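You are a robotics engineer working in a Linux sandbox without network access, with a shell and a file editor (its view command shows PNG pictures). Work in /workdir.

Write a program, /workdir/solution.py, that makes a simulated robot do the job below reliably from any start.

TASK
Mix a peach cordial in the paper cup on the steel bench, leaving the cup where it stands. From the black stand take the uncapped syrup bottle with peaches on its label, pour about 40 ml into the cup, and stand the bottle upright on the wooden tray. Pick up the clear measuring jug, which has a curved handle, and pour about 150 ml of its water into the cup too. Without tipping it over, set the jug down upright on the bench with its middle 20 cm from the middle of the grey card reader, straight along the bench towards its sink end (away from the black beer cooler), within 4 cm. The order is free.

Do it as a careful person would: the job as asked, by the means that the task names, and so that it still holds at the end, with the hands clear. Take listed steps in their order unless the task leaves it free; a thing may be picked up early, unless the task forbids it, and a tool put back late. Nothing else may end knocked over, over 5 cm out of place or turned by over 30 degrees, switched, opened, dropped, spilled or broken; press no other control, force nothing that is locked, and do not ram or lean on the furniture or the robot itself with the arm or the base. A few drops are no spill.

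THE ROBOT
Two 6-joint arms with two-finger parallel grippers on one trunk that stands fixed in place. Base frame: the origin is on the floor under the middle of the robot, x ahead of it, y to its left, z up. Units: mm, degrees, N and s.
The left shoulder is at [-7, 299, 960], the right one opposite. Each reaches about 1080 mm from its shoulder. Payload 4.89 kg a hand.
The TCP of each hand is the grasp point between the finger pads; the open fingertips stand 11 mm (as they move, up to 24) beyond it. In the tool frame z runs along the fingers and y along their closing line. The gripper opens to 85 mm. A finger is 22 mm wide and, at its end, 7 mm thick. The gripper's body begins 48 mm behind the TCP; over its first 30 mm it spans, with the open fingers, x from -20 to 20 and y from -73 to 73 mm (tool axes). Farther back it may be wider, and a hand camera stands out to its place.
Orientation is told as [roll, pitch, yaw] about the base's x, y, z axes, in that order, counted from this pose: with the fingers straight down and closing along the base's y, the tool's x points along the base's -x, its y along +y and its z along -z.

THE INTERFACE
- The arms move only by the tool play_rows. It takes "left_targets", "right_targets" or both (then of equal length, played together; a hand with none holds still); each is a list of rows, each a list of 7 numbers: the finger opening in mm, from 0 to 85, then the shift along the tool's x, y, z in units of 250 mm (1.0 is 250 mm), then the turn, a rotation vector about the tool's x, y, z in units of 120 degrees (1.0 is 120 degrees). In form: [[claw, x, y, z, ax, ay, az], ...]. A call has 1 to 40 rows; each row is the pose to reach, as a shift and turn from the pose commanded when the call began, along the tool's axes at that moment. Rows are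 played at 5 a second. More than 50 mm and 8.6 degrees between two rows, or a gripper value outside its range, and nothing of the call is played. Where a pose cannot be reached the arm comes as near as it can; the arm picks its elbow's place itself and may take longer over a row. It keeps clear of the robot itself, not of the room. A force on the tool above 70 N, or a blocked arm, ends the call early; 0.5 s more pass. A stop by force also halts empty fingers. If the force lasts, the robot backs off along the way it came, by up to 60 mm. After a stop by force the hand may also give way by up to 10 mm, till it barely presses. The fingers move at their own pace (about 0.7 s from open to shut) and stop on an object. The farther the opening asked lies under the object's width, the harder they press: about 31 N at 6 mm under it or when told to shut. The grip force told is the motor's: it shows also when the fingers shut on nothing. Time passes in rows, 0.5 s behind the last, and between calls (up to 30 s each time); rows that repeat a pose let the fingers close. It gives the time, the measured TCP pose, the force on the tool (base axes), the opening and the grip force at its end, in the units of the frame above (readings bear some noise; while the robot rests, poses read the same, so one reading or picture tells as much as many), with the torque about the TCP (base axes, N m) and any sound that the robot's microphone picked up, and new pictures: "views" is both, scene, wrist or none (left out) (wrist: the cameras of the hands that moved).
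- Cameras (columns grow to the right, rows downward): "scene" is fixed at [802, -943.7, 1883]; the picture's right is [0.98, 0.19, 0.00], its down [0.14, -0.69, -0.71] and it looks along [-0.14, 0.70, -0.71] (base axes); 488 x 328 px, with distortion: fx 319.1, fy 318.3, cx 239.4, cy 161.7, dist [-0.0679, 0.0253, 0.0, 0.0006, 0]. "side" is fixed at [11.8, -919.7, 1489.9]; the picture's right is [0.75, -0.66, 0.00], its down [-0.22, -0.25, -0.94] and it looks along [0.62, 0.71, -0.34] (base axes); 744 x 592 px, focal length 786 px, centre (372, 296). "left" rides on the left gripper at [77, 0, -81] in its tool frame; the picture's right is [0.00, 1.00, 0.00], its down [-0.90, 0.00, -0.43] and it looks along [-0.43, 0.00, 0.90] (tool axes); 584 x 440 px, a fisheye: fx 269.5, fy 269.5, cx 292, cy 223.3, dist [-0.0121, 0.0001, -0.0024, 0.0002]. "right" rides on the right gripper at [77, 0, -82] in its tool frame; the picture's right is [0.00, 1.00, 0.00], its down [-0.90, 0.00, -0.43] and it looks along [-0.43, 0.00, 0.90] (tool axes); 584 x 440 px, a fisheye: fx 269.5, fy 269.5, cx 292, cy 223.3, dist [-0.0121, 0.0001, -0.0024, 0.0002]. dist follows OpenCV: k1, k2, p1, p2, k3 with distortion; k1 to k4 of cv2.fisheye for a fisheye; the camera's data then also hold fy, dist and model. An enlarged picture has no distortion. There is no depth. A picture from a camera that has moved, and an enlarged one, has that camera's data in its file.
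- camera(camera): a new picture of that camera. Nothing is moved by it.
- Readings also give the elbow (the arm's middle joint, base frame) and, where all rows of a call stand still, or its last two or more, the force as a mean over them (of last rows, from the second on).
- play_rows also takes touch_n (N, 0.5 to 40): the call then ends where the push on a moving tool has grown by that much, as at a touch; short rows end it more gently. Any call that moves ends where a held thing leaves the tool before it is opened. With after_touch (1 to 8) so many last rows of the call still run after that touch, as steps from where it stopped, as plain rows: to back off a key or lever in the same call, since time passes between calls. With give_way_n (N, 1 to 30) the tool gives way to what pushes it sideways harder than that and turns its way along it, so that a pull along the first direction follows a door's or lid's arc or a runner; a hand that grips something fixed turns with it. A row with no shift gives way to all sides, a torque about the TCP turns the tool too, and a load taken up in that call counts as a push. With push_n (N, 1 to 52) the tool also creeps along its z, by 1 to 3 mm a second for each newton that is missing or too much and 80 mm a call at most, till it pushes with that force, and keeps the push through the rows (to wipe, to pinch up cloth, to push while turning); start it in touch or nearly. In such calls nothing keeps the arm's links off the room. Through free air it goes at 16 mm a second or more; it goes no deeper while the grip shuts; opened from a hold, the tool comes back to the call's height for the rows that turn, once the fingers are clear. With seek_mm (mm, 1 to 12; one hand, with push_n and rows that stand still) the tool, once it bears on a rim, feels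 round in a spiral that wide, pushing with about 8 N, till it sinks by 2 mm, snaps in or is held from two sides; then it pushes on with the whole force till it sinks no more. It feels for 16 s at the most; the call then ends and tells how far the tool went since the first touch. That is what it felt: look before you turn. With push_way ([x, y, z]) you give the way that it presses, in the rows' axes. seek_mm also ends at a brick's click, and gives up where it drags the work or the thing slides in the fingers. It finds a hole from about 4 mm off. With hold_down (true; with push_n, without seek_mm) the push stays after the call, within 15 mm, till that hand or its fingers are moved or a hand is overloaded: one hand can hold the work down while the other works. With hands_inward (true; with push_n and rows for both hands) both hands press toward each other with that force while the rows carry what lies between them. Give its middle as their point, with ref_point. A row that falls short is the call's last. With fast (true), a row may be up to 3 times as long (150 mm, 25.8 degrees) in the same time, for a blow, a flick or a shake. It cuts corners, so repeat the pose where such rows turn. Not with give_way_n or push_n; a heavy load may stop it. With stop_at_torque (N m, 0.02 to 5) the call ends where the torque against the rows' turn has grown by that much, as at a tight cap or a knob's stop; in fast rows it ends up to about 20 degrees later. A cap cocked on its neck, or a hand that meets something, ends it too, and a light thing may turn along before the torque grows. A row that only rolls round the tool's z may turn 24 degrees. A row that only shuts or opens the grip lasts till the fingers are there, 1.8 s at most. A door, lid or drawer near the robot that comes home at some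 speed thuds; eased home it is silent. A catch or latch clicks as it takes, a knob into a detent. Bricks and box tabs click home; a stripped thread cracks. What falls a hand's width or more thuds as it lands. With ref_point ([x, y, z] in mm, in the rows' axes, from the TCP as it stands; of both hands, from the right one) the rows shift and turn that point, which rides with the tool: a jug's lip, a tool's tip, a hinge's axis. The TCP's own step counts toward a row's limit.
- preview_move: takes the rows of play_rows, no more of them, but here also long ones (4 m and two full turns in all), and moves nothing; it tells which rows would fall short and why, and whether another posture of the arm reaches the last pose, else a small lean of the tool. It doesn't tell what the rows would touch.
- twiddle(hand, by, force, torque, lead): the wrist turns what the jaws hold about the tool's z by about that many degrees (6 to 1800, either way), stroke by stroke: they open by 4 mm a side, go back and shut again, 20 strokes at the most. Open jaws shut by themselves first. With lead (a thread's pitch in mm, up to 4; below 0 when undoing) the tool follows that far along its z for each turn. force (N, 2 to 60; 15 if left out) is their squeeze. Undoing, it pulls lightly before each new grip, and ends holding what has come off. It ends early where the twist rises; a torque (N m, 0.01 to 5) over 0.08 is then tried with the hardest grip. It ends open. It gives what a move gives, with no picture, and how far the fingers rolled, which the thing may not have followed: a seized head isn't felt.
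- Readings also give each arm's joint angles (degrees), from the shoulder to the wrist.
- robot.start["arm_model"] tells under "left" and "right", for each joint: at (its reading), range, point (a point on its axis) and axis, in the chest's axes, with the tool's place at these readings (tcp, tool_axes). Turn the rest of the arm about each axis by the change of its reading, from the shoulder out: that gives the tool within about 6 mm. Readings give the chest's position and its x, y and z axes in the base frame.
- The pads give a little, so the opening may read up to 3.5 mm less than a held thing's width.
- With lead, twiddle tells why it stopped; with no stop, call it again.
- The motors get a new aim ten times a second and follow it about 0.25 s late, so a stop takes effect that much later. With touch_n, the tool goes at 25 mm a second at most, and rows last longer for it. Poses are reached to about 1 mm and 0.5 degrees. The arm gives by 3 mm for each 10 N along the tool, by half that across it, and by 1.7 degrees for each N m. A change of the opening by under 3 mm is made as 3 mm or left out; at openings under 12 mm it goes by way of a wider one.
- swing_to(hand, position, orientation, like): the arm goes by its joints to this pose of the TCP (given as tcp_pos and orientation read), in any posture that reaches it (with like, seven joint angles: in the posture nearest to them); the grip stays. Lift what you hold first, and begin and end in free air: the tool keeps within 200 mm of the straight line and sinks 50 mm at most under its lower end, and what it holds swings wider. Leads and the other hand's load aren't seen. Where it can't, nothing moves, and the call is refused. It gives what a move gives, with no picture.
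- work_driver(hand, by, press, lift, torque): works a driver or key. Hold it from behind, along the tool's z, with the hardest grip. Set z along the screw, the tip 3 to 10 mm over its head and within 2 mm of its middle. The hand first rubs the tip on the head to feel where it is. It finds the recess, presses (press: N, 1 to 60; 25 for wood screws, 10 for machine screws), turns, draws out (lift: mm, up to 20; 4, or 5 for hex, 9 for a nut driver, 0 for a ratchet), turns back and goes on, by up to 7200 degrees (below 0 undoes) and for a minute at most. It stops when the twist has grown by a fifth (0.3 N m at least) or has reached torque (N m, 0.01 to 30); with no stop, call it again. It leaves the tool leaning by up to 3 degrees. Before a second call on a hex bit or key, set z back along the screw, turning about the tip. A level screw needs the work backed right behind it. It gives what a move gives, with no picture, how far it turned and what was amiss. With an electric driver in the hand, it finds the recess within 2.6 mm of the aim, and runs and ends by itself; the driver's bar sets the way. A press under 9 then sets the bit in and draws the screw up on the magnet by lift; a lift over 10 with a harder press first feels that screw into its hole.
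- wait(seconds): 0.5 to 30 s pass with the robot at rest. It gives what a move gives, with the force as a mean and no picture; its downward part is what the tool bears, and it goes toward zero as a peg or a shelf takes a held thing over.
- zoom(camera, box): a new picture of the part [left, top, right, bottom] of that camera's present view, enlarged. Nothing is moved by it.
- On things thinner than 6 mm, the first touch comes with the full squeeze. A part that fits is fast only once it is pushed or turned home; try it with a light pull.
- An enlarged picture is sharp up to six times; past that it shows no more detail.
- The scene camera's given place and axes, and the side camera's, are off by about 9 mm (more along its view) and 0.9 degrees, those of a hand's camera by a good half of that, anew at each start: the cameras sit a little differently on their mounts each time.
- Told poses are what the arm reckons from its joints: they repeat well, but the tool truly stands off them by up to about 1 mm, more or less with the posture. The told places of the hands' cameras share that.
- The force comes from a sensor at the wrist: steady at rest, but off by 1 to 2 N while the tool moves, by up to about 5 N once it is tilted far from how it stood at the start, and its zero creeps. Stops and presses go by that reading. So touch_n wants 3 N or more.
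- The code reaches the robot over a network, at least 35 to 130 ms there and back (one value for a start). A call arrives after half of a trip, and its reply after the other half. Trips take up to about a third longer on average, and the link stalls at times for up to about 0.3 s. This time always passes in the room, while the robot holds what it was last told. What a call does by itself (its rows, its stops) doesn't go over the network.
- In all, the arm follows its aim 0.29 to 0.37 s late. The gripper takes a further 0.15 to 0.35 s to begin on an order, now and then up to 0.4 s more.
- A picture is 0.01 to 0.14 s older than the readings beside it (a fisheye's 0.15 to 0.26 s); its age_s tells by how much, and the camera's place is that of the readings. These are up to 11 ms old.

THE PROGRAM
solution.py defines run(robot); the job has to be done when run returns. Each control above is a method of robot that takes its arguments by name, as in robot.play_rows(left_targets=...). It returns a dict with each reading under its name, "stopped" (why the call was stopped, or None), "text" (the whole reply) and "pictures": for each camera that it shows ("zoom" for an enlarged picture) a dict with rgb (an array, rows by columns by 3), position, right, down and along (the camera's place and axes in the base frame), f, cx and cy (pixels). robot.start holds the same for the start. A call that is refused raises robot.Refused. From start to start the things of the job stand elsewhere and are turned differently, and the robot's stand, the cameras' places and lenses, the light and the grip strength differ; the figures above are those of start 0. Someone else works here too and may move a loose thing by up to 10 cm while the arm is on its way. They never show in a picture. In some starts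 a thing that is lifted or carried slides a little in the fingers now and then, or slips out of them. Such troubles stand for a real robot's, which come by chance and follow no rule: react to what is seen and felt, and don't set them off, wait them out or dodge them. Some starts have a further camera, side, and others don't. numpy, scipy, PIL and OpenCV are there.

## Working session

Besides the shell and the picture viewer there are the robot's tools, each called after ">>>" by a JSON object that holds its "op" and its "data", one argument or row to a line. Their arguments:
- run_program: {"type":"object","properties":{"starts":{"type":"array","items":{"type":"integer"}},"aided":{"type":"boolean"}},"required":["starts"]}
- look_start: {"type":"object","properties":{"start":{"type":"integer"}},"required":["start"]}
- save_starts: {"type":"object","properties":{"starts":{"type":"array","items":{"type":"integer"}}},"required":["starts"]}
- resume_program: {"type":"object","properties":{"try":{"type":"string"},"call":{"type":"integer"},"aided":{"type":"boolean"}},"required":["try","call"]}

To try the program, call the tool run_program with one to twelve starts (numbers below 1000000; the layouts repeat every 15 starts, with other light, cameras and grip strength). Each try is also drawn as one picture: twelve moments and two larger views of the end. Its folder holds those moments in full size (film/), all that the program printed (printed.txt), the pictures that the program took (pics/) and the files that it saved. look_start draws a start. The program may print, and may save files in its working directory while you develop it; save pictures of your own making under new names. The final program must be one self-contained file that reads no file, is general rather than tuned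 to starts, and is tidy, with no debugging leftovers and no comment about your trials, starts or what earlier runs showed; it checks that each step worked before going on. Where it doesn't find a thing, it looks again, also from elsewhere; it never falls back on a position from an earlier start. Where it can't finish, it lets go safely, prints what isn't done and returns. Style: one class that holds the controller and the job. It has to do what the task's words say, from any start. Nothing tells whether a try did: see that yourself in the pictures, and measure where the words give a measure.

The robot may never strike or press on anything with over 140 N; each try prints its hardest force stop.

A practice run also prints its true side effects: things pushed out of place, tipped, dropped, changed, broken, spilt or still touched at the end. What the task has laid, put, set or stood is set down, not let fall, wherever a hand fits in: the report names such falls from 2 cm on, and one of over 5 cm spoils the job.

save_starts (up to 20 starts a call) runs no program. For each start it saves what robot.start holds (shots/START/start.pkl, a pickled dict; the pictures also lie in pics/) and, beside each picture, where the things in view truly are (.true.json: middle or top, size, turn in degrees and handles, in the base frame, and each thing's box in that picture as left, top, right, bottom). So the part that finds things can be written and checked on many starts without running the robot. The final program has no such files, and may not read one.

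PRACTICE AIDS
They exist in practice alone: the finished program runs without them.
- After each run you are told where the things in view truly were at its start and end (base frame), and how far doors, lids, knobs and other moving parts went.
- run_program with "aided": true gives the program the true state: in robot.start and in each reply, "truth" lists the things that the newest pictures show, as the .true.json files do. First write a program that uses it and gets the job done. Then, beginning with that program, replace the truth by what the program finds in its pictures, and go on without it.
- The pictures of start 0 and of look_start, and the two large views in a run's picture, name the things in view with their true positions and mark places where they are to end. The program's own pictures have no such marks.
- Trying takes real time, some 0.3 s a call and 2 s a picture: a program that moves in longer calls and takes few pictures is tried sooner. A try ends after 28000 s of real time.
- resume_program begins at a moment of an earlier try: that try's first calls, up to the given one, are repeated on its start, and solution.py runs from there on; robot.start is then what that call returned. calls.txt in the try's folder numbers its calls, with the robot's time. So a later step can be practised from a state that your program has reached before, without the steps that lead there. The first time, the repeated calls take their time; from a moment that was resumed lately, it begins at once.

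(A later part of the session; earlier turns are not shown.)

```bash
cd /workdir && cat src/e_job.py
```

```text
    # ---- Picking up and setting down

    def room_for(self, grip, pose):
        """The least gap of the open hand on its way to or from a thing at pose; less near the joints' limits."""
        stops = way_in(grip, tool_for(grip, pose))
        joints = inverse_path(grip.hand, [stops[0], *lines(stops, 45), shifted(stops[-1], LIFT * UP)], grip.wrist)
        if np.isnan(joints).any():
            return -math.inf
        leeway = min(np.abs(joints[:, :, None] - JOINT_RANGE).min(), np.abs(joints[:, 4]).min() - 5)
        gaps = self.clearances(grip.hand, joints, opening=grip.opening, touching=(grip.thing,),
                               other=parked_body(OTHER[grip.hand]))
        return min(gaps.min(), 2.5 * leeway)

    def grasps(self, grips, pose):
        """The grips that have room at a thing, the best first: a merit, the grip and the thing's pose for it."""
        poses = [pose] if grips[0].thing == "jug" else [(pose[0], turn(UP, yaw)) for yaw in range(-120, 121, 10)]
        found = []
        for rank, grip in enumerate(grips):
            for turned, joints in zip(poses, joints_for(grip, poses)):
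                way = abs(bearing(turned[1][:, 0])) / 2 if grip.aims is None else joint_way(joints, grip.aims)
                room = self.room_for(grip, turned) if way < math.inf else 0
                if room > 9:
                    found.append((min(room, 45) - 0.12 * way - 2 * rank - grip.cost + self.whim(), grip, turned))
        return sorted(found, key=lambda grasp: -grasp[0])

    def pick(self, grips):
        """Takes a thing with the best of the grips and lifts it a little."""
        name, hand = grips[0].thing, grips[0].hand

        def choose():
            for _, grip, pose in self.grasps(grips, self.things[name]):
                return grip, pose, way_in(grip, tool_for(grip, pose))[0]
            raise LookupError(f"there is no room to take the {name}")

        self.park(OTHER[hand])
        grip, pose, ready = choose()
        self.inspect(hand, name, grip.wrist, inverse(hand, [ready], grip.wrist)[0])
        grip, pose, ready = choose()
        self.travel(hand, ready, grip.wrist, grip.opening)
        for station in range(len(grip.stations)):
            if name == "bottle" or station == 0:
                self.confirm(hand, name)
            pose = self.things[name] if name == "jug" else (self.things[name][0], pose[1])
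            if station == len(grip.stations) - 1:
                self.reaching[hand] = grip
            self.follow(hand, line(self.pose(hand), way_in(grip, tool_for(grip, pose))[station + 1], 15), touch_n=6)
        tare = self.bearing_force(hand)
        self.set_fingers(hand, 0)
        del self.reaching[hand], self.things[name]
        load = self.held[hand] = SimpleNamespace(**vars(grip), grip=grip, slip=np.zeros(6), weight=0.0)
        first = SLIPS[name].first
        load.seen_off = first[self.slip_scores(hand, first).argmax()] * [1, 1, 1, 0, 0, 0]
        if not self.has_hold(hand):
            raise RuntimeError(f"the {hand} hand has missed the {name}")
        self.follow(hand, line(self.pose(hand), shifted(self.pose(hand), LIFT * UP), 8))
        load.weight = self.check_load(hand, tare + 1.5) - tare

    def slip_scores(self, hand, changes):
        """How well the hand's own camera bears out each of the slips of its load."""
        load = self.held[hand]
        scores = {"bottle": outline_scores, "jug": rim_scores}[load.thing]
        return scores(self.look(hand), *slipped(compose(self.pose(hand), load.grip.in_tool), load.hinge, changes))

    def track(self, hand):
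        """Tells whether the load has slipped in the fingers since the last look, and allows for that."""
        load, rule = self.held[hand], SLIPS[self.held[hand].thing]
        guesses = np.vstack([load.slip + rule.mends, rule.later])
        scores = self.slip_scores(hand, load.seen_off + guesses)
        best = np.argmax(scores - np.sqrt(np.abs(guesses - load.slip)) @ rule.doubts)
        if scores[best] < rule.least:
            return False
        changed = np.abs(guesses[best] - load.slip) > rule.changes
        if self.pouring and changed[3:].any():
            raise RuntimeError(f"the {load.thing} has turned in the fingers")
        load.seen_off[:2] += guesses[best, :2]
        load.slip = np.where(changed, guesses[best], load.slip)
        places, axes = slipped(load.grip.in_tool, load.hinge, load.slip[None])
        load.in_tool = places[0], axes[0]
        return changed.any()

    def can_stand(self, hand, at_a_pinch=False):
        """Whether the load hangs just above a top; unless at a pinch, at a free spot with room to take it again."""
        load, (place, axes) = self.held[hand], self.load_pose(hand)
        foot = standing(place, lift=self.floor(place) - BENCH_TOP)[0]
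        under = box_distance(self.in_room(foot - 99 * UP), [FURNITURE["bench"], FURNITURE["stand"]])
        spheres = LOAD_SPHERES[load.thing]
        free = self.room_gaps(foot + spheres[:, :3] @ axes.T, spheres[:, 3]).min() > -8
        room = load.thing != "jug" or self.room_for(load.grip, standing(foot, bearing(axes[:, 0]))) > 14
        return under < -45 and place[2] - foot[2] < LIFT + 15 and (at_a_pinch or free and room)

    def check_load(self, hand, least_force=-math.inf):
        """Returns the downward force of the upright load. A small slip is made up for, a big one ends in a set-down."""
        load, force, (place, axes) = self.held[hand], self.bearing_force(hand), self.load_pose(hand)
        if not self.has_hold(hand):
            raise RuntimeError(f"the {hand} hand has lost the {load.thing}")
        changed = self.track(hand)
        give_up = (load.slip[2] < -18 or force < least_force) and self.can_stand(hand)
        if changed:
            upright = self.load_pose(hand)[0] if give_up else place, axes
            self.play(hand, line(self.pose(hand), tool_for(load, upright), 8), touch_n=10)
        if give_up:
            self.set_down(hand)
            raise RuntimeError(f"the {load.thing} has slipped in the {hand} hand")
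        return force

    def check_way(self, hand, path):
        """Has the other hand see, where it can, that none of the things near the load's way has been moved."""
        centres, radii = self.body(hand, joints_for(self.held[hand], path))
        for name, pose in list(self.things.items()):
            if (thing_distance(name, pose, centres) - radii).min() < FARTHEST_MOVE:
                try:
                    self.inspect(OTHER[hand], name)
                except LookupError:
                    self.things[name] = pose
                if np.linalg.norm(self.things[name][0] - pose[0]) > 25:
                    raise LookupError(f"the {name} has been moved")
                self.things[name] = pose
        self.park(OTHER[hand])

    def carry(self, hand, path):
        """Takes the load gently through the poses, and checks on it time and again."""
        load, alarms = self.held[hand], 0
        planned = load.slip
        self.check_way(hand, path)
        force = self.check_load(hand)
        while path:
            piece = [tool_for(load, pose) for pose in path[:8]]
            if np.abs(load.slip - planned).max() > 6 and self.path_clearance(hand, piece, load.wrist, grip=load) < 0:
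                raise RuntimeError(f"the {load.thing} has slipped too far for this way")
            stopped = self.play(hand, lines([self.pose(hand)] + piece, 25), touch_n=4)
            force = self.check_load(hand, force - 0.55 * load.weight)
            alarms += bool(stopped)
            if alarms > 3:
                raise RuntimeError(f"the {hand} arm {stopped}")
            here = self.load_pose(hand)
            done = np.argmin([np.linalg.norm(p - here[0]) + 4 * angle_between(r, here[1]) for p, r in path[:8]])
            path = path[done:] if stopped else path[8:]

    def spots(self, grip, choices):
        """Those of the choices (cost, pose) at which a grip has room to set its thing down, the room counted in."""
        found = []
        for (cost, pose), joints in zip(choices, joints_for(grip, [pose for _, pose in choices])):
            room = self.clearances(grip.hand, joints, grip, other=None, touching=(grip.thing,))[0]
            room = min(room, self.room_for(grip, pose)) if room > 10 else 0
            if room > 10:
                found.append((cost - min(room, 45) + self.whim(), pose))
        return found

    def put(self, hand, choices):
        """Carries the load to the best of the choices (cost, pose) and stands it there."""
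        grip, start = self.held[hand], self.load_pose(hand)
        self.park(OTHER[hand])
        ways = [joint_way(self.joints(hand), [joints]) for joints in joints_for(grip, [pose for _, pose in choices])]
        choices = [(cost + 0.1 * way, pose) for (cost, pose), way in zip(choices, ways) if way < math.inf]
        spots = sorted(self.spots(grip, choices), key=lambda spot: spot[0]) if choices else []
        for margin, (_, pose) in itertools.product(CARRY_MARGINS, spots[:12:3]):
            path = self.carry_path(grip, start, shifted(pose, LIFT * UP), margin)
            if path:
                self.carry(hand, path)
                return self.set_down(hand)
        self.unfit.add(grip.kind)
        raise LookupError(f"there is no way to set the {grip.thing} down")

    def set_down(self, hand):
        """Lowers the load till its weight is taken off the hand, and lets go."""
        place, hanging = self.load_pose(hand)[0], self.bearing_force(hand)
        lowest = shifted(self.pose(hand), (self.floor(place) - place[2] + self.held[hand].slip[2] - 12) * UP)
        for _ in range(8):
            height = self.pose(hand)[0][2]
            touched = self.play(hand, line(self.pose(hand), lowest, 3), touch_n=4)
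            if not touched or hanging - self.bearing_force(hand) > 2 or height - self.pose(hand)[0][2] < 1.5:
                break
        self.release(hand)

    def release(self, hand):
        """Opens the hand and draws it back from what it holds, has lost or was reaching for."""
        if hand in self.held:
            place, axes = self.load_pose(hand)
            grip = self.reaching[hand] = self.held.pop(hand)
            self.things[grip.thing] = standing(place, bearing(axes[:, 0]), self.floor(place) - BENCH_TOP)
        grip = self.reaching[hand]
        self.set_fingers(hand, grip.opening)
        if self.width(hand) < grip.opening - 4:
            raise RuntimeError(f"the {hand} hand doesn't open")
        stops = way_in(grip, self.pose(hand))[::-1]
        del self.reaching[hand]
        if self.path_clearance(hand, lines(stops), grip.wrist, touching=(grip.thing,)) < 5:
            stops = stops[:2]
        self.follow(hand, lines(stops, 12))

    def spare_places(self, name, grips=()):
        """Choices (cost, pose) to stand a thing on a free spot of the bench; with grips, where one has room for it."""
        here = self.things[name] if name in self.things else self.load_pose(*self.held)
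        places = level_grid((90, 620, -800, -70), BENCH_TOP, 45).reshape(-1, 3) @ self.room[1].T + self.room[0]
        gaps = self.room_gaps(places + 20 * UP, JUG_RADIUS, touching=(name,))
        costs = 0.06 * np.linalg.norm(places - here[0], axis=1) - 0.4 * np.minimum(gaps, 70)
        choices = []
        for i in [i for i in np.argsort(costs) if gaps[i] > 15][:50]:
            for yaw in range(0, 360, 20):
                pose = standing(places[i], yaw)
                if yaw == 0 or name == "jug":
                    merits = [merit for merit, _, _ in self.grasps(grips, pose)] if grips else [0]
                choices += [(costs[i] - merit, pose) for merit in merits[:1]]
        return choices

    def put_aside(self, hand, grips=()):
        """Stands the load on the bench, if it can be where one of the grips has room for it."""
        name = self.held[hand].thing
        anywhere = [(cost + 100, pose) for cost, pose in self.spare_places(name)]
        self.put(hand, anywhere + (self.spare_places(name, grips) if grips else []))

    def fetch(self, grips, helpers, aims, moves=2):
        """Gets a thing into one of the grips, to be taken to one of the poses that aims(grip) gives.

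        Where none of these grips has room at the thing, the helpers move it first, so many times at the most.
        """
        name = grips[0].thing
        grips = [grip for grip in grips if grip.kind not in self.unfit] or grips
        grips = [aimed(grip, poses) for grip, poses in zip(grips, map(aims, grips)) if poses]
        if not grips:
            raise LookupError(f"there is no room for the {name} where it should go")
        for hand, load in list(self.held.items()):
            self.check_load(hand)
            if any(load.kind == grip.kind and joint_way(self.joints(hand), grip.aims) < math.inf for grip in grips):
                return
            self.put_aside(hand, grips)
        if moves and not self.grasps(grips, self.things[name]):
            choices = self.spare_places(name, grips)
            self.fetch(helpers, helpers, lambda helper: [pose for _, pose in self.spots(helper, choices)], moves - 1)
            self.put(helpers[0].hand, choices)
        self.pick(grips)

    # ---- Pouring

    def plan_pours(self, grip):
        """Ways to pour, the best first: the heading, the vessel's turn about its axis, the pose to watch from."""
        name, cup = grip.thing, self.things["cup"]
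        tilts = np.linspace(0, POURING[name].most, 22)
        pours = []
        for way, spin in itertools.product(range(0, 360, 10), (90, -90) if name == "bottle" else (180,)):
            poses = [tool_for(grip, pour_pose(name, cup, way, spin, tilt)) for tilt in tilts]
            q = inverse_path("right", poses, grip.wrist)
            if not np.isnan(q).any():
                gap = min(self.clearances("right", q, grip, other=None, touching=("cup", name)).min(),
                          self.clearances("right", q, grip, other=None, touching=(name,)).min() + 15)
                if gap > 20:
                    pours.append((min(gap, 35) + 0.1 * min(q[:, 2].min(), 40), way, spin, q))
        slant, target = (25, cup[0] + 30 * UP) if name == "bottle" else (34, cup[0] + 55 * UP)
        eyes = [target + far * (turn(heading(side + 90), slant) @ UP)
                for side in range(0, 360, 15) for far in (340, 420, 500) for _ in range(8)]
        watches = [camera_pose(eye, target, 45 * i) for i, eye in enumerate(eyes)]
        joints = inverse("left", watches, 1)
        gaps = self.clearances("left", joints, opening=85, other=None, touching=(name,))
        free = np.flatnonzero(gaps > 20)
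        if not len(free):
            return []
        eyes = np.array(eyes)[free]
        watching = arm_spheres("left", joints[free], finger_spheres(85))
        wall = target - 28 * unit((eyes - target) * [1, 1, 0])
        sights = wall[:, None] + (eyes - wall)[:, None] * np.linspace(0.1, 1, 20)[:, None]
        plans = []
        for merit, way, spin, q in pours:
            centres, radii = arm_spheres("right", q, np.vstack([finger_spheres(grip.widths[1]), load_spheres(grip)]))
            apart = np.min([gaps_between(*watching, part[None], radii) for part in centres[::2]], axis=0) - 10
            seen = np.min([gaps_between(sights, np.zeros(20), part[None], radii) for part in centres[-7:]], axis=0)
            totals = merit + np.minimum(np.minimum(gaps[free], apart), 45) + 0.7 * np.minimum(seen, 25)
            totals = np.where((apart > 12) & (seen > 6), totals - 0.05 * np.linalg.norm(eyes - target, axis=1), -99)
            if totals.max() > -99:
                plans.append(SimpleNamespace(merit=totals.max(), way=way, spin=spin, dry_light=None,
                                             start=pour_pose(name, cup, way, spin, 0),
                                             watch=watches[free[totals.argmax()]]))
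        return sorted(plans, key=lambda plan: -plan.merit)

    def bring_to_cup(self):
        """Carries the vessel up to the cup and sets the left hand to watch."""
        grip = self.held["right"]
        self.inspect("left", "cup")
        self.park("left")
        here = self.load_pose("right")
        plans = [plan for plan in self.plan_pours(grip)
                 if joint_way(self.joints("right"), joints_for(grip, [plan.start])) < math.inf]
        plans.sort(key=lambda plan: 0.1 * np.linalg.norm(plan.start[0] - here[0]) - plan.merit + self.whim())
        for margin, plan in itertools.product(CARRY_MARGINS, plans[:4]):
            path = self.carry_path(grip, here, plan.start, margin)
            if path:
                break
        else:
            self.unfit.add(grip.kind)
            raise LookupError(f"there is no way to pour from the {grip.thing}")
        self.carry("right", path)
        self.travel("left", plan.watch)
        self.confirm("left", "cup")
        self.pouring = plan

    def tilt_to(self, tilt):
        """Tilts the vessel along the planned pour, its lip staying over the cup."""
        grip, pouring = self.held["right"], self.pouring
        now = math.degrees(math.acos(min(compose(self.aim["right"], grip.in_tool)[1][2, 2], 1.0)))
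        tilts = np.linspace(now, tilt, int(abs(tilt - now) / 4) + 2)[1:]
        poses = [tool_for(grip, pour_pose(grip.thing, self.things["cup"], pouring.way, pouring.spin, t)) for t in tilts]
        self.follow("right", lines([self.aim["right"]] + poses, 30), fine=True)

    def read_cup(self):
        """The ml in the cup, or None if there is something in it whose level can't be made out."""
        name, view = self.held["right"].thing, self.look("left", self.things["cup"][0] + 80 * UP, 85)
        cup, score = fit_cup(view, self.things["cup"], (4, 2))
        if score < SIGHTS["cup"].again:
            raise LookupError("the cup isn't where it was")
        wall = far_wall(view, cup)
        level, clear = cup_level(wall, self.level, POURING[name].edge)
        if self.level == CUP_FLOOR and clear < 0.7:
            if self.pouring.dry_light is None:
                self.pouring.dry_light = floor_light(wall)
            if floor_light(wall) > self.pouring.dry_light - 0.14:
                return 0.0
        if clear < 0.5:
            return None
        self.level = max(level, CUP_FLOOR + 1)
        if name == "bottle":
            self.syrup = cup_volume(self.level)
        return cup_volume(self.level)

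    def sip(self, rule, tilt, goal):
        """Pours for a while from the tilt on, ever slower towards the goal, and returns the tilt to go on from."""
        readings = []
        for _ in range(40):
            self.tilt_to(tilt)
            if not readings:
                self.track("right")
            volume = self.read_cup()
            if volume is None:
                return tilt
            readings.append((self.state["clock"], volume))
            (then, earlier), now = readings[-3:][0], readings[-1][0]
            rate = max(volume - earlier, 0) / max(now - then, 1)
            if volume + 2 * rate > goal or (tilt == rule.most and rate < 0.3):
                break
            step = (goal - volume - 3 * rate) / rule.ml_per_degree
            tilt = min(tilt + np.clip(step, 0.3 if rate < rule.trickle else -0.2, rule.step), rule.most)
        return tilt - 1.2

    def pour(self, goal):
        """Pours from the vessel in the right hand till the cup holds the goal; unread, only a few short sips."""
        self.bring_to_cup()
        load, rule = self.held["right"], POURING[self.held["right"].thing]
        tilt, unread_sips = rule.dry[0] - rule.dry[1] * load.weight, 0
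        for _ in range(10):
            self.tilt_to(max(tilt - 8, 1))
            self.rest(2.0)
            volume = self.read_cup()
            unread_sips = unread_sips - 1 if volume is None else 3
            if unread_sips < 0:
                raise LookupError("the level in the cup can't be read")
            if volume is not None and volume > goal - rule.slack:
                return self.stop_pouring()
            tilt = self.sip(rule, tilt, goal)
        raise RuntimeError(f"the {load.thing} gives no more")

    def stop_pouring(self):
        try:
            self.tilt_to(0.0)
        finally:
            self.pouring = None

    # ---- The job

    def get_ready(self):
        for hand in OTHER:
            place, axes = start = self.pose(hand)
            back = (np.array([min(place[0], 300), place[1], max(place[2], 1300)]), axes)
            self.follow(hand, lines([start, back, PARKING[hand]], 35), 85)

    def pour_starts(self, grip):
        plans = self.plan_pours(grip)
        return [plan.start for plan in plans if plan.merit > plans[0].merit - 12]

    def add_syrup(self):
        self.fetch([BODY_GRIP], NECK_GRIPS, self.pour_starts)
        self.pour(SYRUP_ML)

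    def add_water(self):
        self.fetch(HANDLE_GRIPS, JUG_GRIPS, self.pour_starts)
        self.pour(self.syrup + WATER_ML)

    def stand(self, grips, helpers, choices, is_there):
        """Stands a thing at one of the choices (cost, pose) unless it is there, and checks that it then is."""
        if self.held or not is_there():
            self.fetch(grips, helpers, lambda grip: [pose for _, pose in self.spots(grip, choices())])
            self.put("right", choices())
            if not is_there():
                raise RuntimeError(f"the {grips[0].thing} stands off its place")

    def stand_bottle_on_tray(self):
        def choices():
            middle, axes = self.things["tray"]
            offsets = [np.array([x, y, 0]) for x in (0, -45, 45) for y in (0, -25, 25)]
            return [(0.25 * np.linalg.norm(offset), standing(middle + axes @ offset, yaw, TRAY_FLOOR))
                    for offset in offsets for yaw in range(-100, 101, 10)]

        def is_there():
            self.inspect("right", "tray")
            self.inspect("right", "bottle")
            offset = compose(invert(self.things["tray"]), self.things["bottle"])[0]
            return (np.abs(offset[:2]) + BOTTLE_RADIUS + 12 < TRAY_HALF).all()

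        self.stand([BODY_GRIP], NECK_GRIPS, choices, is_there)

    def jug_goal(self):
        return self.things["reader"][0] - JUG_FROM_READER * self.room[1][:, 1]

    def stand_jug_by_reader(self):
        def choices():
            offsets = [np.zeros(3)] + [15 * heading(way) for way in range(0, 360, 60)]
            return [(np.linalg.norm(offset), standing(self.jug_goal() + offset - JUG_MIDDLE * heading(yaw), yaw))
                    for offset in offsets for yaw in range(0, 360, 10)]

        def is_there():
            self.inspect("right", "reader")
            self.inspect("right", "jug")
            place, axes = self.things["jug"]
            return np.linalg.norm((place + JUG_MIDDLE * axes[:, 0] - self.jug_goal())[:2]) < 26

        self.stand(JUG_GRIPS, JUG_GRIPS, choices, is_there)

    def clear_hands(self):
        for hand in OTHER:
            self.park(hand)

    def recover(self, afresh):
        """Gets the hands clear of what they have missed or lost; afresh, also of what they still hold."""
        for hand in OTHER:
            if hand in self.reaching or (hand in self.held and not self.has_hold(hand)):
                self.release(hand)
        if self.pouring and "right" in self.held:
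            self.stop_pouring()
        self.pouring = None
        for hand in list(self.held) * afresh:
            self.put_aside(hand)

    def let_go(self):
        """After a step that failed for good: stands what is held on a free spot, or else where it hangs."""
        for hand in list(self.held):
            if self.setbacks and not self.pouring and self.can_stand(hand, at_a_pinch=self.setbacks > 3):
                self.set_down(hand)
        self.recover(afresh=True)
        self.clear_hands()

    def attempt(self, step):
        """Tries a step several times and tells whether it worked."""
        self.unfit = set()
        for self.setbacks in range(9):
            try:
                if self.setbacks:
                    self.recover(afresh=self.setbacks % 4 == 0)
                step()
                return True
            except (RuntimeError, ValueError, LookupError, self.robot.Refused) as trouble:
                print(f"{step.__name__.replace('_', ' ')}: {trouble}")
        return False

    def run(self):
        steps = [self.add_syrup, self.stand_bottle_on_tray, self.add_water, self.stand_jug_by_reader, self.clear_hands]
        undone = list(steps)
        if self.attempt(self.get_ready) and self.attempt(self.survey):
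            for step in steps:
                if self.attempt(step):
                    undone.remove(step)
                elif not self.attempt(self.let_go):
                    break
        if undone:
            print("Not done: " + ", ".join(step.__name__.replace("_", " ") for step in undone))
        else:
            print(f"Done: {self.syrup:.0f} ml of syrup and {cup_volume(self.level) - self.syrup:.0f} ml of water.")


def run(robot):
    Cordial(robot).run()
```

```bash
cd /workdir && cat src/d_look.py src/c_motion.py
```

```text
    # ---- Looking

    def look(self, hand, target=None, size=None):
        """A view from the resting hand; enlarged to size mm around the target, if there is one."""
        tool, lens = self.pose(hand), self.lenses[hand]
        lens.pose = compose(tool, (CAMERA_PLACE, CAMERA_AXES))
        box = size and zoom_box(lens, target, size)
        if box:
            picture = self.note(self.robot.zoom(camera=hand, box=box))["pictures"]["zoom"]
        else:
            picture = self.note(self.robot.camera(camera=hand))["pictures"][hand]
        other = OTHER[hand]
        centres, radii = arm_spheres(other, self.joints(other), finger_spheres(self.width(other)))
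        knuckles = [(12, side * (self.width(hand) / 4 + 14), -50, 21) for side in (-1, 1)]
        own = np.vstack([finger_spheres(self.width(hand)), knuckles, HAND_SPHERES[:1]])
        view = make_view(hand, picture, np.vstack([tool[0] + own[:, :3] @ tool[1].T, centres[0]]),
                         np.r_[own[:, 3] + 1, radii])
        view.mount = lens.pose
        if self.corrections:
            correct_view(view, *self.corrections[hand])
        return view

    def mark(self, name):
        return self.things[name][0] + SIGHTS[name].height * UP

    def floor(self, places):
        """The height of the bench top or the tray's floor at the places."""
        if "tray" not in self.things:
            return BENCH_TOP
        middle, axes = self.things["tray"]
        return BENCH_TOP + TRAY_FLOOR * (np.abs((places - middle) @ axes)[..., :2] < TRAY_HALF).all(axis=-1)

    def find(self, name, views, box, least):
        """Looks for a thing within the box, notes where it is and tells whether it was found."""
        if name == "bottle":
            feet = level_grid(box, BENCH_TOP, 2.0).reshape(-1, 3)
            feet[:, 2] = self.floor(feet)
            others = [box for title, box in self.furniture.items() if title.endswith(" bottles")]
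            if others:
                feet = feet[box_distance(self.in_room(feet + 50 * UP), others) > 15]
            found = find_bottle(views[0], feet, np.eye(3))
        else:
            found = {"cup": find_cup, "jug": find_jug, "reader": find_reader, "tray": find_tray}[name](views, box)
        return self.accept(name, *found, least)

    def accept(self, name, pose, score, least):
        """Notes a sighting if it is good enough. A bottle in the row on the stand is no longer part of that row."""
        if score < least:
            return False
        self.things[name] = pose
        if name == "bottle" and box_distance(self.in_room(pose[0] + UP), [FURNITURE["bottles"]]) < 0:
            self.furniture.pop("bottles", None)
            self.furniture.update(other_bottles(self.in_room(pose[0])))
        return True

    def survey(self):
        """Looks over the bench with both hands and finds the room and the things."""
        views = []
        for hand in OTHER:
            for spot in SURVEY[hand]:
                change = self.random.uniform(-1, 1, 5) * [40, 60, 30, 20, 10] * bool(self.corrections)
                pose = looking_down(*(spot + change))
                if self.clearances(hand, inverse(hand, [pose], 1))[0] > 20:
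                    self.travel(hand, pose)
                    self.rest(0.5)
                    views.append(self.look(hand))
            self.park(hand)
        if not self.corrections:
            errors = mount_errors(views)
            for hand in OTHER:
                tints = np.vstack([view.tint[view.clear > 0] for view in views if view.hand == hand])
                self.corrections[hand] = errors[hand], np.median(tints, axis=0)
            for view in views:
                correct_view(view, *self.corrections[view.hand])
        room, score = find_bench(views)
        if score < 0.5:
            raise LookupError("the bench isn't found")
        self.room = room
        x, y = room[0][:2]
        for name in ("cup", "jug", "reader", "tray"):
            self.find(name, views, (x + 30, x + 660, y - 950, y - 30), SIGHTS[name].far)
        self.accept("bottle", *find_peaches([view for view in views if view.hand == "left"],
                                            (x + 200, x + 700, y - 60, y + 260)), SIGHTS["bottle"].far)
        missing = set(SIGHTS) - set(self.things)
        if missing:
            raise LookupError("not found: " + ", ".join(sorted(missing)))
        self.inspect("right", "jug")
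        self.park("right")
        self.inspect("left", "cup")

    def viewpoint(self, hand, name, wrist, near):
        """A free pose with a clear view of a thing, as near as can be to the given joint angles."""
        target, count = self.mark(name), 900
        sides, slants = self.random.uniform(0, 360, count), self.random.uniform(*SIGHTS[name].slants, count)
        distances = self.random.uniform(280, 650, count) + 0.4 * SIGHTS[name].size
        eyes = np.array([target + far * (turn(heading(side), slant) @ UP)
                         for side, slant, far in zip(sides, slants, distances)])
        poses = [camera_pose(eye, target, self.random.uniform(0, 360)) for eye in eyes]
        joints = inverse(hand, poses, wrist)
        gaps = self.clearances(hand, joints, opening=85, wariness=2.0)
        sights = target + (eyes - target)[:, None] * np.linspace(0.2, 1, 14)[:, None]
        centres, radii = self.body(OTHER[hand])
        seen = np.minimum(self.room_gaps(sights, 0, touching=(name,)).min(axis=1),
                          gaps_between(sights, np.zeros(14), centres[None], radii))
        merits = (2 * np.minimum(gaps, 45) + np.minimum(seen, 60) - 0.25 * distances
                  - 0.3 * np.linalg.norm(np.nan_to_num(joints) - near, axis=1))
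        merits[(gaps < 18) | (seen < 5)] = -math.inf
        if merits.max() == -math.inf:
            raise LookupError(f"the {hand} hand has no view of the {name}")
        return poses[merits.argmax()]

    def inspect(self, hand, name, wrist=None, near=None):
        """Takes a close look at where a thing was. If it has gone, it must be found and then seen from elsewhere."""
        wrist, last_seen = wrist or self.wrist(hand), self.things[name]

        def seek(reach, least=SIGHTS[name].near):
            view = self.look(hand, self.mark(name), SIGHTS[name].size + reach)
            return self.find(name, [view], box_around(self.things[name][0], reach), least)

        for _ in range(5):
            self.travel(hand, self.viewpoint(hand, name, wrist, self.joints(hand) if near is None else near), wrist, 85)
            self.rest(0.5)
            if seek(15):
                return
            self.things[name] = last_seen
            if seek(45) or seek(140, SIGHTS[name].far):
                seek(15)
            near = self.joints(hand) + self.random.normal(0, 40, 6)
        self.things[name] = last_seen
        raise LookupError(f"the {name} isn't found")

    def confirm(self, hand, name):
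        """Checks from where the hand is that a thing is still in its place, and refines that place."""
        self.rest(0.5)
        pose, least = self.things[name], SIGHTS[name].again
        view = self.look(hand, self.mark(name), SIGHTS[name].size + 10)
        if name == "bottle":
            found = self.find(name, [view], box_around(pose[0], 10), least)
        elif name == "cup":
            found = self.accept(name, *fit_cup(view, pose, (8, 4, 2)), least)
        else:
            fitted, score = fit_jug([view], pose)
            found = self.accept(name, pose, score * (np.linalg.norm(fitted[0] - pose[0]) < 7), least)
        if not found:
            raise LookupError(f"the {name} isn't where it was")


class Cordial:
    """The controller and the job.

    A step that can't go on raises an error and is tried afresh: LookupError where no thing, view or way is found,
    RuntimeError where a move has gone wrong.
    """

    def __init__(self, robot):
        self.robot = robot
        self.random = np.random.default_rng(1)
        self.state = dict(robot.start)
        self.aim = {hand: self.pose(hand) for hand in OTHER}
        self.opening = {hand: 85.0 for hand in OTHER}
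        self.lenses = {hand: make_lens(robot.start["pictures"][hand]) for hand in OTHER}
        self.corrections = {}
        self.room = NEAREST_ROOM
        self.furniture = dict(FURNITURE)
        self.things = {}
        self.reaching = {}
        self.held = {}
        self.setbacks = 0
        self.unfit = set()
        self.pouring = None
        self.level = CUP_FLOOR
        self.syrup = 0.0

    # ---- Readings and plain moves

    def note(self, reply):
        self.state.update(reply)
        return reply

    def pose(self, hand):
        angles = Rotation.from_euler("xyz", self.state[hand + "_orientation"], degrees=True)
        return np.array(self.state[hand + "_tcp_pos"], float), angles.as_matrix() @ FINGERS_DOWN

    def joints(self, hand):
        return np.array(self.state[hand + "_joint angles"], float)[[0, 1, 3, 4, 5, 6]]

    def wrist(self, hand):
        return 1 if self.joints(hand)[4] > 0 else -1

    def width(self, hand):
        return self.state[hand + "_grip_width"]

    def rest(self, seconds):
        self.note(self.robot.wait(seconds=seconds))

    def bearing_force(self, hand):
        """The downward force on the resting tool."""
        self.rest(1.0)
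        return -self.state[hand + "_mean force"][2]

    def whim(self):
        """Chance that lets other choices come first after setbacks."""
        return self.random.normal(0, 4 * max(self.setbacks - 1, 0))

    def load_pose(self, hand):
        return compose(self.pose(hand), self.held[hand].in_tool)

    def has_hold(self, hand):
        least, most = self.held[hand].widths
        return least < self.width(hand) < most

    def play(self, hand, poses, opening=None, fine=False, **options):
        """Plays the poses and returns why the arm stopped early, if it did.

        Fine moves count from the last commanded pose, so that small steps add up exactly.
        """
        if opening is not None:
            self.opening[hand] = float(opening)
        while poses:
            origin = invert(self.aim[hand] if fine else self.pose(hand))
            steps = [compose(origin, pose) for pose in poses[:40]]
            shifts = np.array([shift for shift, _ in steps])
            spins = Rotation.from_matrix([axes for _, axes in steps]).as_rotvec(degrees=True)
            count = np.argmax(np.r_[np.linalg.norm(spins, axis=1), 180] > 160)
            rows = np.column_stack([np.full(len(steps), self.opening[hand]), shifts / 250, spins / 120])[:count]
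            stopped = self.note(self.robot.play_rows(**{hand + "_targets": rows.tolist()}, **options))["stopped"]
            aim, here, poses = poses[count - 1], self.pose(hand), poses[count:]
            if not stopped and (np.linalg.norm(here[0] - aim[0]) > 8 or angle_between(here[1], aim[1]) > 4):
                stopped = "fell short"
            self.aim[hand] = here if stopped else aim
            if stopped:
                return stopped
        return None

    def follow(self, hand, poses, opening=None, **options):
        """Plays the poses and checks that the hand got there with what it holds."""
        stopped = self.play(hand, poses, opening, **options)
        if stopped:
            raise RuntimeError(f"the {hand} arm {stopped}")
        if hand in self.held and not self.has_hold(hand):
            raise RuntimeError(f"the {hand} hand has lost its hold")

    def set_fingers(self, hand, opening):
        self.play(hand, [self.aim[hand]] * 5, opening, fine=True)

    # ---- Free ways

    def body(self, hand, joints=None):
        """The spheres of an arm with its load, as it stands or at each of the given joint angles."""
        in_tool = np.vstack([finger_spheres(self.width(hand)), load_spheres(self.held.get(hand))])
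        centres, radii = arm_spheres(hand, self.joints(hand) if joints is None else joints, in_tool)
        return centres.reshape(-1, 3), np.tile(radii, len(centres))

    def in_room(self, points):
        return (points - self.room[0]) @ self.room[1]

    def room_gaps(self, centres, radii, touching=(), wariness=1.0):
        """The gaps from spheres to all that stands above the bench top; those to loose things divided by wariness."""
        boxes = [box for box in self.furniture.values() if box[5] > BENCH_TOP]
        gaps = box_distance(self.in_room(centres), boxes) - radii
        for name, pose in self.things.items():
            if name not in touching:
                gaps = np.minimum(gaps, (thing_distance(name, pose, centres) - radii) / wariness)
        return gaps

    def clearances(self, hand, joints, grip=None, opening=None, other="as it stands", **how):
        """For each row of joint angles, the least gap between the arm or what it grips and anything else."""
        joints = np.atleast_2d(joints)
        result = np.full(len(joints), -math.inf)
        within = ~np.isnan(joints[:, 0])
        if not within.any():
            return result
        if opening is None:
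            opening = grip.widths[1] if grip else max(self.width(hand), self.opening[hand])
        load = load_spheres(grip)
        centres, radii = arm_spheres(hand, joints[within], np.vstack([finger_spheres(opening), load]))
        own = len(radii) - len(load)
        tops = [box for box in self.furniture.values() if box[5] <= BENCH_TOP]
        gaps = [self.room_gaps(centres, radii, **how).min(axis=1),
                (box_distance(self.in_room(centres[:, :own]), tops) - radii[:own]).min(axis=1),
                (box_distance(centres, TRUNK) - radii).min(axis=1),
                own_gaps(centres, radii)]
        other = self.body(OTHER[hand]) if isinstance(other, str) else other
        if other is not None:
            gaps.append(gaps_between(centres, radii, other[0][None], other[1]) - 10)
        result[within] = np.min(gaps, axis=0)
        return result

    def path_clearance(self, hand, poses, wrist, **how):
        joints = inverse_path(hand, poses, wrist)
        return -math.inf if np.isnan(joints).any() else self.clearances(hand, joints, **how).min()

    def route(self, hand, goal, margin, **how):
        """Poses that take the empty hand to the goal's joint angles clear of everything, or None."""
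        ends, wrist = np.array([self.joints(hand), goal]), self.wrist(hand)
        at_ends = self.clearances(hand, ends, **how)

        def leg(a, b):
            path = joint_line(hand, a, b)
            poses = list(zip(*forward(hand, path)[:2]))
            need = (at_ends - 3 + 0.6 * np.abs(path[:, None] - ends).max(axis=2)).min(axis=1)
            free = self.clearances(hand, inverse_path(hand, poses, wrist), **how) >= np.minimum(need, margin)
            return poses if free.all() else None

        direct = leg(*ends)
        if direct:
            return direct
        backed_off = [(tcp + up * UP - back * axes[:, 2], axes) for tcp, axes in zip(*forward(hand, ends)[:2])
                      for up, back in ((90, 0), (60, 70), (0, 90), (180, 50), (260, 0))]
        others = ends[0] + (ends[1] - ends[0]) * self.random.uniform(0, 1, (400, 6))
        others += self.random.normal(0, 22, others.shape)
        vias = inverse(hand, backed_off + list(zip(*forward(hand, others)[:2])), wrist)
        gaps = self.clearances(hand, vias, **how)
        nodes, gaps = np.vstack([ends, vias[gaps >= margin]]), np.r_[margin, margin, gaps[gaps >= margin]]
        scaled, strides = nodes * [1.5, 1.5, 1.2, 1, 0.8, 0.5], np.minimum(gaps, 80) / 2
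        return cheapest_chain(cdist(scaled, scaled) + 10, strides, lambda a, b: leg(nodes[a], nodes[b]))

    def travel(self, hand, pose, wrist=1, opening=None):
        """Takes the empty hand to the pose, with its wrist bent the given way."""
        goal = inverse(hand, [pose], wrist)[0]
        if self.clearances(hand, goal, opening=opening)[0] < 5:
            raise LookupError(f"the {hand} hand has no room where it should go")
        if wrist != self.wrist(hand):
            self.turn_wrist_over(hand)
        self.travel_to_joints(hand, goal, opening)

    def travel_to_joints(self, hand, goal, opening=None):
        """Keeps well away from the loose things where there is room, since someone may have moved them."""
        widest = max(self.width(hand), opening or 0)
        for margin, wariness in ((35, 3.0), (30, 2.0), (25, 1.3), (15, 1.0), (15, 1.0)):
            path = self.route(hand, goal, margin, wariness=wariness, opening=widest)
            if path:
                return self.follow(hand, path, opening)
        raise LookupError(f"there is no free way for the {hand} arm")

    def park(self, hand):
        if np.linalg.norm(self.pose(hand)[0] - PARKING[hand][0]) > 20:
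            self.travel(hand, PARKING[hand], opening=85)

    def turn_wrist_over(self, hand):
        """Swings the fifth joint through zero, in the free air over the arm's own side."""
        sides = {1: np.array([-62.0, -28, 104, 150, 25, -80]), -1: np.array([-62.0, -28, 104, 10, -25, 60])}
        wrist = self.wrist(hand)
        self.travel_to_joints(hand, sides[wrist])
        goal = sides[-wrist]
        tcp, axes, _ = forward(hand, goal)
        angles = Rotation.from_matrix(axes[0] @ FINGERS_DOWN).as_euler("xyz", degrees=True)
        self.note(self.robot.swing_to(hand=hand, position=tcp[0].tolist(), orientation=angles.tolist(),
                                      like=np.insert(goal, 2, 0.0).tolist()))
        self.aim[hand] = self.pose(hand)
        if self.wrist(hand) == wrist:
            raise RuntimeError(f"the {hand} wrist didn't turn over")

    def carry_path(self, grip, start, goal, margin, **how):
        """Poses for carrying a thing upright from one pose to another, as low and direct as can be, or None."""
        spin = Rotation.from_matrix(goal[1] @ start[1].T).as_rotvec(degrees=True)[2]
        arm, axes = tool_for(grip, (np.zeros(3), turn(UP, -spin) @ goal[1]))

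        def poses(states):
            turns = Rotation.from_rotvec(np.outer(states[:, 3], UP), degrees=True).as_matrix()
            return list(zip(states[:, :3] + turns @ arm, turns @ axes))

        def spare(states, joints):
            need = at_ends - 50 / margin + 0.3 * np.maximum(cdist(states, ends) - 40, 0)
            return self.clearances(grip.hand, joints, grip, **how) - np.minimum(need.min(axis=1), margin)

        def leg(a, b):
            count = math.ceil(max(np.linalg.norm((b - a)[:3]) / 16, abs(b[3] - a[3]) / 4, 1))
            states = np.linspace(a, b, count + 1)
            path = poses(states)
            joints = inverse_path(grip.hand, path, grip.wrist)
            return path[1:] if not np.isnan(joints).any() and spare(states, joints).min() >= 0 else None

        for whole_spin in (spin, spin - math.copysign(360, spin))[:1 + (abs(spin) > 90)]:
            ends = np.array([[*start[0], 0], [*goal[0], whole_spin]])
            at_ends = self.clearances(grip.hand, inverse(grip.hand, poses(ends), grip.wrist), grip, **how)
            if at_ends[0] < -15 or at_ends[1] < 0:
                return None
            vias, low = np.zeros((0, 4)), ends[:, 2].min()
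            for rise in (0, 30, 60, 90, 120, 155):
                others = ends[0] + (ends[1] - ends[0]) * self.random.uniform(0, 1, (700, 2))[:, [0, 0, 0, 1]]
                others += self.random.normal(0, [130, 130, 0, 25], others.shape)
                nearby = [end + [*(far * heading(way)), 0] for end in ends
                          for way in range(0, 360, 30 if rise else 10) for far in (way / 12 if rise else 70, 110)]
                level = np.vstack([nearby, others])
                level[:, 2] = low + rise
                vias = np.vstack([level, vias[self.random.uniform(0, 1, len(vias)) < 0.6]])
                spares = in_parts(lambda part: spare(part, inverse(grip.hand, poses(part), grip.wrist)), vias, 300)
                vias, strides = vias[spares >= 0], 15 + np.r_[10, 10, np.minimum(spares[spares >= 0], 70)]
                nodes = np.vstack([ends, vias])
                scaled, height = nodes * [1, 1, 1, 2], (nodes[:, None, 2] + nodes[:, 2]) / 2 - low
                path = cheapest_chain(cdist(scaled, scaled) * (1 + height / 80) + 15, strides,
                                      lambda a, b: leg(nodes[a], nodes[b]))
                if path:
                    righting = line(tool_for(grip, start), poses(ends)[0], 10, 3)
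                    return [compose(pose, grip.in_tool) for pose in righting + path]
        return None
```

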